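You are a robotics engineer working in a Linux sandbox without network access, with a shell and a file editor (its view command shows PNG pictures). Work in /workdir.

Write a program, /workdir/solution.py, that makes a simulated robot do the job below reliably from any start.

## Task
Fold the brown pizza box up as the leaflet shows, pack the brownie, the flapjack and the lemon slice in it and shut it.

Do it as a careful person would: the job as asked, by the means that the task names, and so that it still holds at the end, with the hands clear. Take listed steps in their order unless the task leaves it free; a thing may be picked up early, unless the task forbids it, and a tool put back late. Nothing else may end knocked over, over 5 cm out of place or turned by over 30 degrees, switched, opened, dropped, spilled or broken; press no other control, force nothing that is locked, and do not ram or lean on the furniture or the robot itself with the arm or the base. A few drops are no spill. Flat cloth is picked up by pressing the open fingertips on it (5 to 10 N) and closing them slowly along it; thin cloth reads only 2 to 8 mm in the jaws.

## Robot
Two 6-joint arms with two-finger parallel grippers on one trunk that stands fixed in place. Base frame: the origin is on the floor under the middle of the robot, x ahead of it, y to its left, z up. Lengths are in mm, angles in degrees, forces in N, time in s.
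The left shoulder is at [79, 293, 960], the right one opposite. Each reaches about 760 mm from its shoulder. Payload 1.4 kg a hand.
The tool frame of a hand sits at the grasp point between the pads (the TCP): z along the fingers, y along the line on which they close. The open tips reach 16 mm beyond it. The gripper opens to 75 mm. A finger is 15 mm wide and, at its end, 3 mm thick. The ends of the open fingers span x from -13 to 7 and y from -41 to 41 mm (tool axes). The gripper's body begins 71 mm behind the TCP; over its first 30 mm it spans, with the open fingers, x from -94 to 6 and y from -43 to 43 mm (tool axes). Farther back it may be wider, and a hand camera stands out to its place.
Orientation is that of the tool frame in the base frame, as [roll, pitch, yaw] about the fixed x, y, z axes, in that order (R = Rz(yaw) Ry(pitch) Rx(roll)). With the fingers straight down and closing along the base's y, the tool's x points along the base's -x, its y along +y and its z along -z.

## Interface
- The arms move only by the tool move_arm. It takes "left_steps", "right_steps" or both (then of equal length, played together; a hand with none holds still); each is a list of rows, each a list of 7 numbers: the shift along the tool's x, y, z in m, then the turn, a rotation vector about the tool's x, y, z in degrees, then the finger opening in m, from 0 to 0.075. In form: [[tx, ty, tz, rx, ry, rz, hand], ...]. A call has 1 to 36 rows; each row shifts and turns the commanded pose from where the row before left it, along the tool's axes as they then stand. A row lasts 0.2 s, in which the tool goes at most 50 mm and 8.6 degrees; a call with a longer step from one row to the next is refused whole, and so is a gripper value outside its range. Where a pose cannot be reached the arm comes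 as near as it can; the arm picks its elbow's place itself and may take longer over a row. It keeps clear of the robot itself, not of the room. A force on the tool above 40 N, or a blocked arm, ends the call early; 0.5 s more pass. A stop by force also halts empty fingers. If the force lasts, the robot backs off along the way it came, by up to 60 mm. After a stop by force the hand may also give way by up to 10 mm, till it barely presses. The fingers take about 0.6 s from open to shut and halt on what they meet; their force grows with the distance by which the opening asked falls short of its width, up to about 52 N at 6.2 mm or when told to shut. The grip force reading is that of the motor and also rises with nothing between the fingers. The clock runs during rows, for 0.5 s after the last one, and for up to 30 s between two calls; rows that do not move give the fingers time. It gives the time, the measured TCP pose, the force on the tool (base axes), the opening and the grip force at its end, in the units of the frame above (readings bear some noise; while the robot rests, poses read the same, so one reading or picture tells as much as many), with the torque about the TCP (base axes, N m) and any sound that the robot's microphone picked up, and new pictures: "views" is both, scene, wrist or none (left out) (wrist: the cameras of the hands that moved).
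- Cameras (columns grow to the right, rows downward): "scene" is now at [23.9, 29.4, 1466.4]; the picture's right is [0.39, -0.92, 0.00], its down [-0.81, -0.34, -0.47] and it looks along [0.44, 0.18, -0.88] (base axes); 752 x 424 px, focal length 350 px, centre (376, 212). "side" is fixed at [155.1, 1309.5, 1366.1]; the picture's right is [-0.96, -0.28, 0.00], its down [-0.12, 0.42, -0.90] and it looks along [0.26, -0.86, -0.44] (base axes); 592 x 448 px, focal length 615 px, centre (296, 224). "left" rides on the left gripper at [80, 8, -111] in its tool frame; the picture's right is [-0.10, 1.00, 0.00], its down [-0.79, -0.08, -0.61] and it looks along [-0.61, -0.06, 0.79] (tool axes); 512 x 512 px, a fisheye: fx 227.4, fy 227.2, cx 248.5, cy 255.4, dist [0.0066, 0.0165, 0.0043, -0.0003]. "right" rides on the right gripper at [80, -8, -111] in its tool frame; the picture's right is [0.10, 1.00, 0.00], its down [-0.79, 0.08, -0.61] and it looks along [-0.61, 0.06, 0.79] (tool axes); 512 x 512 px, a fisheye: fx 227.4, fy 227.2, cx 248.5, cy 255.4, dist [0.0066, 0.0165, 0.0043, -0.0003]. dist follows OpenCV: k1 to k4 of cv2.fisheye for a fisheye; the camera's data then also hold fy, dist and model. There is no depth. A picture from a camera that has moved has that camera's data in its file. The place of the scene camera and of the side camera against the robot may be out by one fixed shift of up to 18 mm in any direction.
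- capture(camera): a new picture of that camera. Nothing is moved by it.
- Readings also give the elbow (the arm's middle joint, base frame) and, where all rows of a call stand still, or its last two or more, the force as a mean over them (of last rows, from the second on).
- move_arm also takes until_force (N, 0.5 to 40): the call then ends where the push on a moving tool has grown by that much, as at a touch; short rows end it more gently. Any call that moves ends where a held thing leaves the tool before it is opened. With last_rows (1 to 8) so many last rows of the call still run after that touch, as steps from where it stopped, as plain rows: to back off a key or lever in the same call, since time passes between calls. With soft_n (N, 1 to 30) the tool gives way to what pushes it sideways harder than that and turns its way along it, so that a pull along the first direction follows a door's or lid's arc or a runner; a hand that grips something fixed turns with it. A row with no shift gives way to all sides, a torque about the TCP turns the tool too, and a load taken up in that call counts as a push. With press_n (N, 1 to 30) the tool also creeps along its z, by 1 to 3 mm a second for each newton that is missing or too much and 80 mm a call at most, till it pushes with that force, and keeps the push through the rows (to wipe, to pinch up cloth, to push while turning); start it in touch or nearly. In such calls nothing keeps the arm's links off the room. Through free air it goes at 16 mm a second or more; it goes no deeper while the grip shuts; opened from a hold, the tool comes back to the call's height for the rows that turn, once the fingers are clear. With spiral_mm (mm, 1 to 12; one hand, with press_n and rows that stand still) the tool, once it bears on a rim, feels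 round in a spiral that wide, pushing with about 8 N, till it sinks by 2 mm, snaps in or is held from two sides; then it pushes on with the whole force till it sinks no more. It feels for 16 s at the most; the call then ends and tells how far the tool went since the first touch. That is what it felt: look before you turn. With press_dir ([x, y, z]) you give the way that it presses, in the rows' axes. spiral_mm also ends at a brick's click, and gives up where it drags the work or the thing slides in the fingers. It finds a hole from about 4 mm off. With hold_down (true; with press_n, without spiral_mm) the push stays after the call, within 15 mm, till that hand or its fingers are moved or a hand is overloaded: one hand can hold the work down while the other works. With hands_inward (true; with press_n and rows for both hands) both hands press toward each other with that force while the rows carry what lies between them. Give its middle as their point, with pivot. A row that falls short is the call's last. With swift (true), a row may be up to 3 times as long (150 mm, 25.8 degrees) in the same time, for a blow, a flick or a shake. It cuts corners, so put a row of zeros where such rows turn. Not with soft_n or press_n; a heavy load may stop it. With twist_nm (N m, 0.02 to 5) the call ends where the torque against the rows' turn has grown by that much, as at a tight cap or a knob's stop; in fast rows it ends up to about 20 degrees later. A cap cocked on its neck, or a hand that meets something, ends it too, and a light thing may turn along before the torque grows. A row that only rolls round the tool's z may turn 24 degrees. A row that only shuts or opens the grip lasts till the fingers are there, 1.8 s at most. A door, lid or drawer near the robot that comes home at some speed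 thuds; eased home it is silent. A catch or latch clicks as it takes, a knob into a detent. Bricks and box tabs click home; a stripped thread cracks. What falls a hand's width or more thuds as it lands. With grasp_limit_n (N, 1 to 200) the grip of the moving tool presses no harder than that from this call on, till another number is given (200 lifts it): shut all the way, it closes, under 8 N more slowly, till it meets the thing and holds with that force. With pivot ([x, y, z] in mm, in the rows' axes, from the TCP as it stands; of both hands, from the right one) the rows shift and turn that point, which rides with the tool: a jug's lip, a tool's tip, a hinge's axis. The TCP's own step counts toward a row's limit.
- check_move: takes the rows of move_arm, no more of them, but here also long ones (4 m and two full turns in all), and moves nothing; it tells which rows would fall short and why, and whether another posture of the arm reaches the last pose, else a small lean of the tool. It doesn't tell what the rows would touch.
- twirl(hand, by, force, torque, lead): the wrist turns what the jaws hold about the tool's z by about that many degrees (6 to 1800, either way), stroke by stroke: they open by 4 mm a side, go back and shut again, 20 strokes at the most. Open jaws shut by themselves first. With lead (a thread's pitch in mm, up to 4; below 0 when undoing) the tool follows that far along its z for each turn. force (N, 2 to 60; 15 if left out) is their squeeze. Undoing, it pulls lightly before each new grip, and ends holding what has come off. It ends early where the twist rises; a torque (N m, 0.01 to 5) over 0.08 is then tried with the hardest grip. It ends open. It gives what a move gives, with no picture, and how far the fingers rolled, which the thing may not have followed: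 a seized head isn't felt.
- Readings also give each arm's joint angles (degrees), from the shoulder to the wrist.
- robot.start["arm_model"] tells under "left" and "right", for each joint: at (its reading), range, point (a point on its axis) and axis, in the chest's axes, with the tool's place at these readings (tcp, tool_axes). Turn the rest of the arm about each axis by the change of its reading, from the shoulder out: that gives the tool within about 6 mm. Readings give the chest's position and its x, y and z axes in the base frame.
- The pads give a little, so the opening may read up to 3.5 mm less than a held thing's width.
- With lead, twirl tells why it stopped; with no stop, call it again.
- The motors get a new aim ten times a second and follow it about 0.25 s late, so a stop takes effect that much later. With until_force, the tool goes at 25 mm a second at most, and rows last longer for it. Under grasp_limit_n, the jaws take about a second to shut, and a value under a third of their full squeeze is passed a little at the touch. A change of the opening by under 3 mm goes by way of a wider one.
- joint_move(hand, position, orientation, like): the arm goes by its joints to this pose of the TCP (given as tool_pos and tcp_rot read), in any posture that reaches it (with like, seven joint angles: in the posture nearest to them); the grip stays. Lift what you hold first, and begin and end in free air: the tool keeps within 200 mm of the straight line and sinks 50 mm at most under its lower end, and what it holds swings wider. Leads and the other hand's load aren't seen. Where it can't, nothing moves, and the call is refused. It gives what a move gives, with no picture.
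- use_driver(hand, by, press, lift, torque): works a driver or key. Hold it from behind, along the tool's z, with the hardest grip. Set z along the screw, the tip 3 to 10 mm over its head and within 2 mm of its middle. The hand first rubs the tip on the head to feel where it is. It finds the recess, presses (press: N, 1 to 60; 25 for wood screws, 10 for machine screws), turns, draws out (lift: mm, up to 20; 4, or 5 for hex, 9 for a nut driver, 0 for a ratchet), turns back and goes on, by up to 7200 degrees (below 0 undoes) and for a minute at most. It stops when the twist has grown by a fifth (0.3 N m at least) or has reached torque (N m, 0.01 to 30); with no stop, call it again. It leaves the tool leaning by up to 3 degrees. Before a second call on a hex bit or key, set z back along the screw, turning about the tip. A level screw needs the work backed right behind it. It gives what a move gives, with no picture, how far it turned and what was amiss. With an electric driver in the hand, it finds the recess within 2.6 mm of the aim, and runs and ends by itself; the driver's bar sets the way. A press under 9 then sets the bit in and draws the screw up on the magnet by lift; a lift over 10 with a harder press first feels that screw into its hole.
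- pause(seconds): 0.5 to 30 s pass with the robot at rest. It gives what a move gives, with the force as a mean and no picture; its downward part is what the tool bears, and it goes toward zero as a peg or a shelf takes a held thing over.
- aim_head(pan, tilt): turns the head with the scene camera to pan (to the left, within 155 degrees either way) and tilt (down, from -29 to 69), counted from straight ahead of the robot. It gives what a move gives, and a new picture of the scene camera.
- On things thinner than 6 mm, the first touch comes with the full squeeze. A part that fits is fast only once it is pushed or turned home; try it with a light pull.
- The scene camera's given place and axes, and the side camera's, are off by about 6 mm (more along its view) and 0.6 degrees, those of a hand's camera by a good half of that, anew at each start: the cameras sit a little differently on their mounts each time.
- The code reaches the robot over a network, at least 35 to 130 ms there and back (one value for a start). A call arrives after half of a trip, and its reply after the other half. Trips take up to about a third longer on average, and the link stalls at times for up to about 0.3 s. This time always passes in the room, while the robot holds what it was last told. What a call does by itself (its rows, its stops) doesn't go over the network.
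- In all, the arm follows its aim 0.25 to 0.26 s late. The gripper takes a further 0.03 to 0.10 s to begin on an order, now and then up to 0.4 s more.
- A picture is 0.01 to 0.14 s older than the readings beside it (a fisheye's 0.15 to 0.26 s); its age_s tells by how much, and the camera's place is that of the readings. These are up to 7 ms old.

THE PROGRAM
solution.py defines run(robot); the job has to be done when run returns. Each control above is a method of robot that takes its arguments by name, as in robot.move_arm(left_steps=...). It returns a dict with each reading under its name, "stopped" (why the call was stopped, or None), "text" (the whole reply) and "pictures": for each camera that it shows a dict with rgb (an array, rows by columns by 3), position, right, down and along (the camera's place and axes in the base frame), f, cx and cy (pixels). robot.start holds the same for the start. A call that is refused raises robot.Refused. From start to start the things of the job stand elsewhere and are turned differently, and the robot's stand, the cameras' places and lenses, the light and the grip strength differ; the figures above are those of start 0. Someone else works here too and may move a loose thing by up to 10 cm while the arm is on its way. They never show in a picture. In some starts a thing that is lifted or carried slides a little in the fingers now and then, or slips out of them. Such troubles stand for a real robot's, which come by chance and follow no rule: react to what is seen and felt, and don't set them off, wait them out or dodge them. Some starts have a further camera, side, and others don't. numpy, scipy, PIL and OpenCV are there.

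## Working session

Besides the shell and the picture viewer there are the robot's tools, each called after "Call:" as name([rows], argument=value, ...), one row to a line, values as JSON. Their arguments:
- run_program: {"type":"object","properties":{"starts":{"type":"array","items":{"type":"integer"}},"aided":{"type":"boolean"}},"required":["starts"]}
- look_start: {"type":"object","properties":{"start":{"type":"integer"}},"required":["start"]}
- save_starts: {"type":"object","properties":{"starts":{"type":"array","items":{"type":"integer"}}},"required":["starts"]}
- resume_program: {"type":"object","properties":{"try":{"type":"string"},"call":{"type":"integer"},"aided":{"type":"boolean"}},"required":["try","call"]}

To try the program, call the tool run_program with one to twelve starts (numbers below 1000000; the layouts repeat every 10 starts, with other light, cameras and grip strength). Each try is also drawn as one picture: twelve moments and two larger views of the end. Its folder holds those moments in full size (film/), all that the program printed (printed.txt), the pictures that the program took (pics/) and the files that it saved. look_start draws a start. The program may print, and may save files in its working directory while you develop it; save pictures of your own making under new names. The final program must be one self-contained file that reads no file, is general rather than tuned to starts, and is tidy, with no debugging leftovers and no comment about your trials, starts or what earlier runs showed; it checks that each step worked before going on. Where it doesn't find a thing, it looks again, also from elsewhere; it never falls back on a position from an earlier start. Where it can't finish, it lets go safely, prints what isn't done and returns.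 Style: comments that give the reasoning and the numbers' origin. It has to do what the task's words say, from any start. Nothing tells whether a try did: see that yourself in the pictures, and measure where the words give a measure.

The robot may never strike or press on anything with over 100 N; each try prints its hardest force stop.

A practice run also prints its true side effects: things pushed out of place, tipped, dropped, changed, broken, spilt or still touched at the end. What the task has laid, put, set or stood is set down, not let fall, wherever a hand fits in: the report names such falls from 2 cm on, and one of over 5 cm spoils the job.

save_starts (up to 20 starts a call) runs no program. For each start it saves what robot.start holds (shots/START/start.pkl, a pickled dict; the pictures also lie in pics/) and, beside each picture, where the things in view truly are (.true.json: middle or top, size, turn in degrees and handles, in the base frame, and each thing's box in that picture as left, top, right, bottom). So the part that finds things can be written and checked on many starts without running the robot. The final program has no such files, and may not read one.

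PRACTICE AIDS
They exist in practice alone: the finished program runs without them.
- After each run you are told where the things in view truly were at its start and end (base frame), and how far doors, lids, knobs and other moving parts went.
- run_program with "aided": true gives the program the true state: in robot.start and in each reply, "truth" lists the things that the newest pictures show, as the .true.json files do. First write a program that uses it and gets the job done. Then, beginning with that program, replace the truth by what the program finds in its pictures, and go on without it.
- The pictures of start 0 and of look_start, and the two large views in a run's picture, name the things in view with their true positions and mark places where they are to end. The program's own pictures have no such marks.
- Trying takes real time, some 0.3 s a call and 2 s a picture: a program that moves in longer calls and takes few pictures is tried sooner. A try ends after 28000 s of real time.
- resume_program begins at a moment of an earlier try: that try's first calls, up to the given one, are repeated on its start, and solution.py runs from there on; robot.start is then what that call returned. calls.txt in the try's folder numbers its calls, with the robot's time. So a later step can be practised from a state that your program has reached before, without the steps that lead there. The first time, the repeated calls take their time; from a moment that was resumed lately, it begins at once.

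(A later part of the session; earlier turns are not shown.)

```bash
cd /workdir; ls; wc -l dev/*.py; cat dev/f_fold.py
```

```text
__pycache__
dev
lg
mk
pics
runs
shots
solution.py
start0
tmp
  279 dev/a_core.py
  101 dev/b_box.py
   19 dev/base0.py
  140 dev/c_see.py
   76 dev/d_job0.py
   29 dev/e.py
   43 dev/e2.py
  147 dev/f_fold.py
   27 dev/geo.py
   54 dev/kin.py
   15 dev/kin0.py
   22 dev/o1.py
   37 dev/o10.py
   29 dev/o11.py
   66 dev/o2.py
   32 dev/o3.py
   14 dev/o4.py
   19 dev/o5.py
   16 dev/o6.py
   17 dev/o7.py
   37 dev/o8.py
   23 dev/o9.py
   67 dev/plan.py
   14 dev/t1.py
   25 dev/t2.py
   28 dev/t3.py
   12 dev/t4.py
    6 dev/t5.py
    3 dev/t6.py
   34 dev/util.py
   69 dev/z_dev.py
 1500 total


OTHER = {'left': 'right', 'right': 'left'}
FACE = CARD / 2


def fold_axes(box, name, lean, flip=1, pitch=0.0):
    """Jaws across a crease, fingers square to the parent panel, then leaning the way that it folds."""
    _, A, _, N = crease(box, name)
    return turn(A * lean) @ frame(-N, A * flip) @ turn((0, pitch, 0))


def panel_length(name):
    _, at, axis, line = PANELS[name]
    return ((line - at) @ np.cross(UP, axis)).max()


def lowest(R, gap=0.0):
    """How far the lowest corner of the fingers' ends lies below their middle."""
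    return max(-(R @ vec(x, y, 0))[2] for x in (-6, 7) for y in (-gap / 2 - 3, gap / 2 + 3))


class Flap:
    """Poses of shut fingers at the free edge of a flap that swings up about a crease of the base."""

    def __init__(self, box, name, length, along, flip):
        self.box, self.name, self.length, self.flip = box, name, length, flip
        self.C, self.A, self.O, _ = crease(box, name, along)

    def way(self, angle, tilt, under=0.0, off=0.0, z=0.0, inward=0.0, fold=0.0, down=0.0, **more):
        d = turn(self.A * angle) @ self.O
        n = np.cross(self.A, d)
        p = self.C + self.length * d - FACE * n - under * (UP if angle < 90 else d) + (off + 3) * self.O + z * UP
        return Way(p, fold_axes(self.box, self.name, tilt, self.flip), 0, push=fold * n - inward * d - down * UP, **more)


class Folder(Eyes):
    def least_lean(self, hand, points, roll=0.0, aside=0.0):
        """The least lean from the shoulder at which a hand gets to all the points with room to spare."""
        for lean in np.arange(0, 61, 2.0):
            if all(self.arms[hand].solve(p, hand_axes(hand, p, lean, aside, roll))[1] > 14 for p in points):
                return lean
        raise Failed('the %s hand cannot reach %s' % (hand, np.round(points[0])))

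    def slide(self, x, y, yaw, press=8.0, spots=None):
        box, start = self.box, self.box.place.copy()
        spots = spots or {'left': (45, 135, FACE), 'right': (-40, -170, FACE)}
        n = int(max(np.hypot(x - start[0], y - start[1]) / 12, abs(yaw - start[2]) / 3)) + 1
        places = [Box(*(start + (vec(x, y, yaw) - start) * t)) for t in np.linspace(0, 1, n + 1)]
        come, drag, leave = {}, {}, {}
        for hand, spot in spots.items():
            points = [b.at(*spot) for b in places]
            lean = self.least_lean(hand, [p + 80 * UP for p in points])
            axes = [hand_axes(hand, p, lean) for p in points]
            points = [p + lowest(R) * UP for p, R in zip(points, axes)]
            come[hand] = [Way(points[0] + 80 * UP, axes[0], 0, free=True), Way(points[0] + 8 * UP, axes[0], speed=20),
                          Way(points[0], axes[0], speed=4), Way(points[0], axes[0], push=-press * UP)]
            drag[hand] = [Way(p, R, push=press * (0.3 * unit(p - o) - UP)) for p, o, R in zip(points[1:], points, axes[1:])]
            drag[hand].append(Way(points[-1], axes[-1], push=-press * UP))
            leave[hand] = [Way(points[-1], axes[-1]), Way(points[-1] + 90 * UP, axes[-1])]
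        self.move(**come)
        self.move(**drag, rest=2)
        box.place = vec(x, y, yaw)
        for h in HANDS: where(self, h, 'slid')
        self.move(**leave)

    def hold(self, hand, spot, out, aside=0.0, roll=0.0, press=16.0, gap=0.0):
        """Pins the blank to the table with the fingers' ends."""
        p = self.box.at(*spot, FACE)
        R = hand_axes(hand, p, out, aside, roll)
        p = p + lowest(R, gap) * UP
        self.move(**{hand: [Way(p + 100 * UP, R, gap, free=True), Way(p + 8 * UP, R, speed=25), Way(p, R, speed=4),
                            Way(p, R, push=-press * UP)]})
        self.pin = hand, p, R, press

    def brace(self, force):
        """The pinning hand's order for taking a sideways force as well."""
        hand, p, R, press = self.pin
        return {hand: Way(p, R, push=force - press * UP)}

    def unpin(self):
        hand, p, R, _ = self.pin
        self.move(**{hand: [Way(p, R), Way(p + 100 * UP, R)]})

    def park(self, *hands):
        self.move(**{h: self.park_way(h) for h in hands})

    def lift(self, hand, flap, shove, force, until):
        """Lifts a flap off the table by friction on its edge, far enough for the crease to take a set."""
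        arm, way = self.arms[hand], flap.way
        self.move(**{hand: [way(0, 7, off=8, z=70, free=True), way(0, 7, off=8, z=8, speed=20)]})
        self.settle(hand, within=2)
        self.move(**{hand: [way(0, 7, off=8, speed=4), way(0, 7, off=8, down=2), way(0, 7, down=2, inward=1, speed=4)]}, rest=0)
        self.move(**{hand: way(0, 7, down=2, inward=shove)}, **self.brace(shove / 3 * flap.O))
        where(self, hand, 'engaged')
        self.move(**{hand: [way(t, 7, z=4, inward=shove, fold=force * min(t / 12, 0.9 + t / 180))
                            for t in np.arange(3, until + 1, 3)]})
        where(self, hand, 'lifted'); show(self, 'lifted', hand)
        p, R = arm.pose()
        if self.miss(hand) @ flap.O > -25:
            angle = np.degrees(np.arcsin(min((p - flap.C)[2] / flap.length, 1)))
            self.move(**{hand: [way(angle, 7, fold=force / 2), way(angle / 2, 3, off=12)]}, **self.brace(0 * UP))
        else:
            self.move(**{hand: [Way(p, R), Way(p + 25 * UP, arm.aim[1]), way(0, 0, off=12, z=(p - flap.C)[2] + 25)]}, **self.brace(0 * UP))

    def raise_side(self, hand, name, along, flip):
        flap = Flap(self.box, name, panel_length(name), along, flip)
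        way = flap.way
        for attempt in range(4):
            self.lift(hand, flap, 9.5, 3.6, 42)
            self.move(**{hand: [way(0, -5, off=10, z=10, speed=15), way(0, -5, off=8, z=2, speed=5), way(0, -5, z=2, speed=6),
                                way(6, -5, 4, inward=6)]}, **self.brace(2.5 * flap.O))
            where(self, hand, 'under'); show(self, 'under', hand)
            self.move(**{hand: [way(t, -5, 8, inward=np.interp(t, (20, 45), (6.5, 4)), fold=min(0.3 * (t - 9), 4.6)) for t in range(12, 55, 6)]})
            where(self, hand, 'second'); show(self, 'second', hand)
            if self.miss(hand) @ flap.O > -25:
                break
            p, R = self.arms[hand].pose()
            self.move(**{hand: [Way(p, R), Way(p + 25 * UP, R)]}, **self.brace(0 * UP))
        else:
            raise Failed('the %s would not come up' % name)
        self.move(**{hand: [way(t, -5, 9, inward=3, fold=4.6) for t in range(58, 123, 8)]})
        where(self, hand, 'over'); show(self, 'over', hand)
        self.move(**{hand: [way(t, -5, 9, inward=2, fold=4.6 + (t - 122) / 15) for t in range(128, 153, 6)]}, **self.brace(1.5 * flap.O))
        where(self, hand, 'down'); show(self, 'down', hand)
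        self.call('pause', seconds=10)
        self.move(**{hand: [way(t, -5, 9, fold=(t - 80) / 20) for t in (135, 115, 95)] + [way(80, -5, 5, off=8), way(80, -2, off=8, z=50)]}, **self.brace(0 * UP))
        show(self, 'set', hand)

    def push_ear(self, hand, name, roll, until=145, hold=8):
        C, A, O, N = crease(self.box, name)
        C = C + UP * (TABLE + 37 - C[2])
        R = hand_axes(hand, C, self.least_lean(hand, [C + 50 * turn(A * t) @ O + 20 * UP for t in (-30, 30, 90, 145)], roll), 0, roll)

        def way(angle, force=0.0, z=0.0, **more):
            d = turn(A * angle) @ O
            n = np.cross(A, d)
            thick = max(n @ R @ vec(x, y, 0) for x in (-8, 7) for y in (-4, 4))
            return Way(C + 42 * d - (thick + FACE) * n + z * UP, R, 0, push=force * n, **more)
        first = self.box.angles[name] - 25
        self.move(**{hand: [way(first, z=35, free=True), way(first, speed=20)]})
        for part in np.array_split(np.arange(first + 15, until + 1, 10), 3):
            self.move(**{hand: [way(t, np.clip((t - first - 20) / 8, 0, 2)) for t in part]})
            where(self, hand, part[-1]); show(self, '', hand)
        self.call('pause', seconds=hold)
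        self.move(**{hand: [way(until - 25, 1), way(95), way(65), way(65, z=40)]})
        show(self, 'set', hand)
```

```bash
cd /workdir; cat dev/a_core.py; cat dev/e.py
```

```text
import cv2
import numpy as np
from scipy.ndimage import gaussian_filter, map_coordinates
from scipy.optimize import least_squares
from scipy.spatial.transform import Rotation

HANDS = ('left', 'right')
SIDE = {'left': 1.0, 'right': -1.0}
UP = np.array([0.0, 0.0, 1.0])
TABLE = 740.0


class Failed(Exception):
    """A step did not work and cannot be put right."""


# ---------------------------------------------------------------- geometry

def vec(*a):
    return np.array(a, float)


def unit(v):
    v = np.asarray(v, float)
    return v / np.linalg.norm(v)


def turn(v):
    """Rotation matrix of a rotation vector in degrees."""
    return cv2.Rodrigues(np.radians(np.asarray(v, float)))[0]


def turn_of(R):
    return np.degrees(Rotation.from_matrix(R).as_rotvec())


def cosd(a):
    return np.cos(np.radians(a))


def sind(a):
    return np.sin(np.radians(a))


def frame(z, x):
    """Tool axes with the fingers along z and the camera as near to x as can be."""
    z = unit(z)
    x = unit(np.asarray(x, float) - z * np.dot(x, z))
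    return np.c_[x, np.cross(z, x), z]


# The arm's links, from arm_model with all joints turned back to zero.
RANGE = np.array([[-148, 173], [-88, 118], [2, 175], [-88, 88], [2, 178], [-118, 118]], float)
UPPER, FORE, KINK = 264.0, np.hypot(60, 245), np.degrees(np.arctan2(60, 245))


def links(hand, q):
    """Points on the six joint axes, the axes, and the TCP's pose, for a faultless arm."""
    s = SIDE[hand]
    steps = [(60, 300 * s, 960), (20, 0, 0), (0, 0, 264), (-60, 0, 245), (0, 0, 74), (0, 0, 0)]
    axes = [(0, 0, -s), (0, 1, 0), (0, 1, 0), (0, 1, 0), (-s, 0, 0), (0, 1, 0)]
    p, R, P, A = np.zeros(3), np.eye(3), [], []
    for step, axis, angle in zip(steps, axes, q):
        p = p + R @ step
        P.append(p)
        A.append(R @ axis)
        R = R @ turn(np.multiply(axis, angle))
    return (np.array(P), np.array(A), p + R @ (44, -166.3 * s, 0),
            R @ np.array([[1, 0, 0], [0, 0, -s], [0, s, 0]]))


def joints_for(hand, p, R):
    """Elbow-up joint angles for a TCP pose, and the room left to the nearest limit in degrees.
    The last 12 mm of the reach are not used: with a straight elbow, friction reads as 40 N."""
    s, x, z = SIDE[hand], R[:, 0], R[:, 2]
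    w = p - 166.3 * z - 44 * x - (60, 300 * s, 960)
    swing = np.arctan2(w[1], w[0])
    out = vec(np.cos(swing), np.sin(swing), 0)
    pitch = np.arctan2(z @ out, z[2]) % (2 * np.pi)
    r, h = w @ out - 20 - 74 * np.sin(pitch), w[2] - 74 * np.cos(pitch)
    bend = np.arccos(np.clip((r * r + h * h - UPPER ** 2 - FORE ** 2) / (2 * UPPER * FORE), -1, 1))
    lean = np.arctan2(r, h) - np.arctan2(FORE * np.sin(bend), UPPER + FORE * np.cos(bend))
    x0 = np.cos(pitch) * out - np.sin(pitch) * UP
    q = np.degrees([-s * swing, lean, bend, pitch - lean - bend,
                    np.arccos(np.clip(s * (z[0] * out[1] - z[1] * out[0]), -1, 1)),
                    -s * np.arctan2(np.cross(x0, x) @ z, x0 @ x)]) + vec(0, 0, KINK, -KINK, 0, 0)
    return q, min((q - RANGE[:, 0]).min(), (RANGE[:, 1] - q).min(), (UPPER + FORE - np.hypot(r, h) - 12) / 1.5)


# ---------------------------------------------------------------- the arms

TIP = vec(0, 0, 16)                                   # middle of the fingers' ends, from the TCP
PLAY = vec(0.17, 0.0, 0.0, 0.13, 0.22, 0.26)          # half the gears' backlash, degrees
STIFF = np.radians(vec(80, 80, 80, 10, 10, 10))       # joint stiffness, N m a degree
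BASE_MIDDLE = vec(400, 0, 800)


class Arm:
    """One arm: how it differs from a faultless one, its friction, and what it was last told.

    All poses outside this class are true poses of the fingers' ends ("the tip")."""

    def __init__(self, hand, reading):
        self.hand = hand
        self.fault = np.zeros(18)      # joint zeros (6), shift and turn of the base (6) and of the camera (6)
        self.fingers = np.zeros(3)     # where the camera sees the tip, against where it should be
        self.drag = np.array([[0.4, 1.2, 1.1, 0.8, 0.7, 0.6]] * 2)   # lag by friction, going down and going up
        self.way = np.zeros(6)         # the way that each joint last went
        self.gap = 75.0
        self.read(reading)
        self.told = self.q.copy()
        self.aim = self.pose()
        self.aim_q = self.q.copy()
        self.push = np.zeros(6)

    def read(self, reading):
        """The pose reads finer than the joint angles, so the joints are taken from it."""
        R = Rotation.from_euler('xyz', reading[self.hand + '_tcp_rot'], degrees=True).as_matrix()
        self.q = joints_for(self.hand, vec(*reading[self.hand + '_tool_pos']), R)[0]
        self.force = vec(*reading.get(self.hand + '_mean force', reading[self.hand + '_contact_force']))
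        self.opening = reading[self.hand + '_finger_gap']

    def mount(self, q, way, fault):
        """True pose of the tool frame that the camera's data refer to."""
        _, _, p, R = links(self.hand, q + fault[:6] - PLAY * way)
        B = turn(fault[9:12])
        p, R = B @ (p - BASE_MIDDLE) + BASE_MIDDLE + fault[6:9], B @ R
        return p + R @ fault[12:15], R @ turn(fault[15:18])

    def pose(self, q=None):
        p, R = self.mount(self.q if q is None else q, self.way, self.fault)
        return p + R @ (TIP + self.fingers), R

    def solve(self, p, R):
        """Joint readings (backlash aside) that bring the tip to a pose, and the room left."""
        f = self.fault
        Rf = R @ turn(f[15:18]).T
        pf = p - R @ (TIP + self.fingers) - Rf @ f[12:15]
        B = turn(f[9:12])
        q, room = joints_for(self.hand, B.T @ (pf - f[6:9] - BASE_MIDDLE) + BASE_MIDDLE, B.T @ Rf)
        q = q - f[:6]
        return q, min(room, (q - RANGE[:, 0]).min(), (RANGE[:, 1] - q).min())

    def order(self, p, R, push):
        """The joint order that brings the tip to a pose: past it by each joint's friction,
        and by the give of the soft joints under the force that the tip is to exert."""
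        q, room = self.solve(p, R)
        if room < 0:
            raise Failed('the %s hand cannot reach %s' % (self.hand, np.round(p)))
        step = q - self.aim_q
        self.way = np.clip(self.way + step / 0.12, -1, 1)
        self.aim, self.aim_q, self.push = (p, R), q, push
        P, A, tcp, axes = links(self.hand, q)
        give = (np.cross(A, (tcp + axes @ TIP - P) / 1000) @ push[:3] + A @ push[3:]) / STIFF
        q = q + self.way * (PLAY + np.where(self.way > 0, self.drag[1], self.drag[0]))
        # An arm counts as blocked once it stays about 110 mm behind its order.
        for share in np.arange(1, 0, -0.03):
            if np.linalg.norm(links(self.hand, q + share * give)[2] - tcp) < 100:
                break
        return q + share * give

    def rows_to(self, q, gap):
        """Rows from the last order to a new one; one row, unless that would be too long."""
        _, _, p0, R0 = links(self.hand, self.told)
        _, _, p1, R1 = links(self.hand, q)
        spin = turn_of(R0.T @ R1)
        self.told, self.gap = q, gap
        return R0.T @ (p1 - p0), spin, gap


def cut_rows(shift, spin, gap, n):
    return [[*(turn(spin * i / n).T @ shift / n / 1000), *(spin / n), gap / 1000] for i in range(n)]


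class Way:
    """A pose on a hand's way. speed is in mm a row; push is the force that the hand is to exert
    (at the tip, or at the point `at`), and twist a torque on top of it.
    The tip goes there in a straight line or, if `free`, by turning each joint evenly."""

    def __init__(self, p, R, gap=None, speed=35.0, push=(0, 0, 0), at=None, twist=(0, 0, 0), free=False):
        self.p, self.R, self.gap, self.speed, self.free = vec(*p), R, gap, speed, free
        self.push = np.r_[push, vec(*twist) + (0 if at is None else np.cross(at - self.p, push) / 1000)]


class Body:
    """Moves the hands along ways given in true coordinates."""

    def __init__(self, robot):
        self.robot = robot
        self.last = robot.start
        self.arms = {h: Arm(h, robot.start) for h in HANDS}
        self.heard = ''

    def call(self, name, **args):
        reply = getattr(self.robot, name)(**args)
        if 'left_tool_pos' in reply:
            self.last = reply
            for arm in self.arms.values():
                arm.read(reply)
        self.heard += ' '.join(line for line in reply['text'].split('\n') if 'sound' in line or 'hear' in line)
        return reply

    def orders(self, hand, ways):
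        arm, out = self.arms[hand], []
        gap = arm.gap
        for w in ways:
            (p0, R0), push0, gap0 = arm.aim, arm.push, gap
            gap = gap if w.gap is None else w.gap
            spin = turn_of(R0.T @ w.R)
            n = int(np.ceil(max(np.linalg.norm(w.p - p0) / w.speed, np.linalg.norm(spin) / min(7.0, 2.5 + w.speed / 4),
                                np.linalg.norm((w.push - push0) * (1, 1, 1, 5, 5, 5)) / 3.0, abs(gap - gap0) / 25.0, 1)))
            q0, q1 = arm.aim_q, arm.solve(w.p, w.R)[0]
            for t in np.arange(1, n + 1) / n:
                p, R = p0 + (w.p - p0) * t, R0 @ turn(spin * t)
                if w.free and t < 1:
                    p, R = arm.pose(q0 + (q1 - q0) * t + PLAY * arm.way)
                out.append((arm.order(p, R, push0 + (w.push - push0) * t), gap0 + (gap - gap0) * t))
        return out

    def play(self, orders, rest=1, **options):
        """Sends joint orders as rows, both hands in step."""
        rows = {h: [] for h in orders}
        for i in range(max(len(o) for o in orders.values()) + rest):
            legs = {h: self.arms[h].rows_to(*o[min(i, len(o) - 1)]) for h, o in orders.items()}
            n = max(int(max(np.linalg.norm(s) / 49.0, np.linalg.norm(r) / 8.4)) + 1 for s, r, _ in legs.values())
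            for h in orders:
                rows[h] += cut_rows(*legs[h], n)
        total = len(next(iter(rows.values())))
        size = int(np.ceil(total / np.ceil(total / 36)))
        for i in range(0, total, size):
            reply = self.call('move_arm', **{h + '_steps': r[i:i + size] for h, r in rows.items()}, **options)
            if reply['stopped'] or 'out of reach' in reply['text']:
                for h in orders:
                    arm = self.arms[h]
                    arm.told, arm.aim, arm.aim_q, arm.push = arm.q.copy(), arm.pose(), arm.q.copy(), np.zeros(6)
                raise Failed('a move was cut short: %s' % (reply['stopped'] or [
                    line for line in reply['text'].split('\n') if 'out of reach' in line]))

    def move(self, rest=1, left=None, right=None, **options):
        ways = {h: w if isinstance(w, list) else [w] for h, w in zip(HANDS, (left, right)) if w}
        self.play({h: self.orders(h, w) for h, w in ways.items()}, rest, **options)

    def miss(self, hand):
        arm = self.arms[hand]
        return arm.pose()[0] - arm.aim[0]

    def settle(self, *hands, within=1.0):
        """In free air: nudges each joint that has stuck short of its aim, or slid past it."""
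        for _ in range(3):
            orders = {}
            for h in hands:
                arm = self.arms[h]
                if np.linalg.norm(self.miss(h)) < within:
                    continue
                left = arm.aim_q + PLAY * arm.way - arm.q
                q = arm.told.copy()
                for j in np.nonzero(abs(left) > 0.06)[0]:
                    s = np.sign(left[j])
                    if (arm.told[j] - arm.q[j]) * s > 0.6 * arm.drag[int(s > 0), j]:
                        q[j] += left[j]
                    else:
                        q[j] = arm.aim_q[j] + s * (PLAY[j] + 0.9 * arm.drag[int(s > 0), j])
                    arm.way[j] = s
                orders[h] = [(q, arm.gap)]
            if not orders:
                return
            before = {h: self.arms[h].q.copy() for h in orders}
            self.play(orders, rest=0)
            for h in orders:
                self.learn_drag(h, before[h], 0.08)

    def learn_drag(self, hand, before, least):
        """A joint that has just crept toward its order lags it by exactly its friction."""
        arm = self.arms[hand]
        for j in range(6):
            s = np.sign(arm.q[j] - before[j])
            lag = (arm.told[j] - arm.q[j]) * s
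            if abs(arm.q[j] - before[j]) > least and s == arm.way[j] and 0 < lag < 2.5:
                arm.drag[int(s > 0), j] += 0.35 * (lag - arm.drag[int(s > 0), j])
def look(j):
    b = j.box; p = b.at(0, 30, 200)
    j.move(right=j.park_way('right'), left=Way(p, hand_axes('left', p, 5), 40, free=True))
    show(j, 'look', 'left'); true_box(j); LOG(b.place)
def place(j, *goal):
    for i in range(4):
        d = vec(*goal) - j.box.place
        if np.hypot(*d[:2]) < 10 and abs(d[2]) < 4: return
        j.slide(*(goal + d * 0.25)); look(j)
def run(robot):
    j = make(Folder, robot); b = j.box
    j.park('left')
    j.move(right=Way(b.at(-160, -45, 100), fold_axes(b, 'side-', 5, 1), 0, free=True))
    j.hold('left', (5, -45), 12, -25, 0, 16)
    j.raise_side('right', 'side-', -45, 1)
    j.park('right'); j.unpin(); look(j); mark(j, 'B')
    j.move(left=Way(b.at(160, 55, 100), fold_axes(b, 'side+', 5, -1), 0, free=True))
    j.hold('right', (-5, 55), 22, -18, -60, 16)
    j.raise_side('left', 'side+', 55, -1)
    j.park('left'); j.unpin(); look(j); mark(j, 'C')
    place(j, 420, 120, 2); mark(j, 'D')
    j.park('left'); j.hold('right', (0, -70), 22, 0, 0, gap=70)
    j.push_ear('left', 'back ear+', -75)
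    j.push_ear('left', 'back ear-', -100)
    j.park('left'); j.unpin(); look(j); mark(j, 'E')
    j.hold('left', (0, 50), 10, 0, 0, gap=70)
    j.push_ear('right', 'front ear+', 90)
    j.push_ear('right', 'front ear-', 100)
    true_box(j); mark(j, 'F')
```

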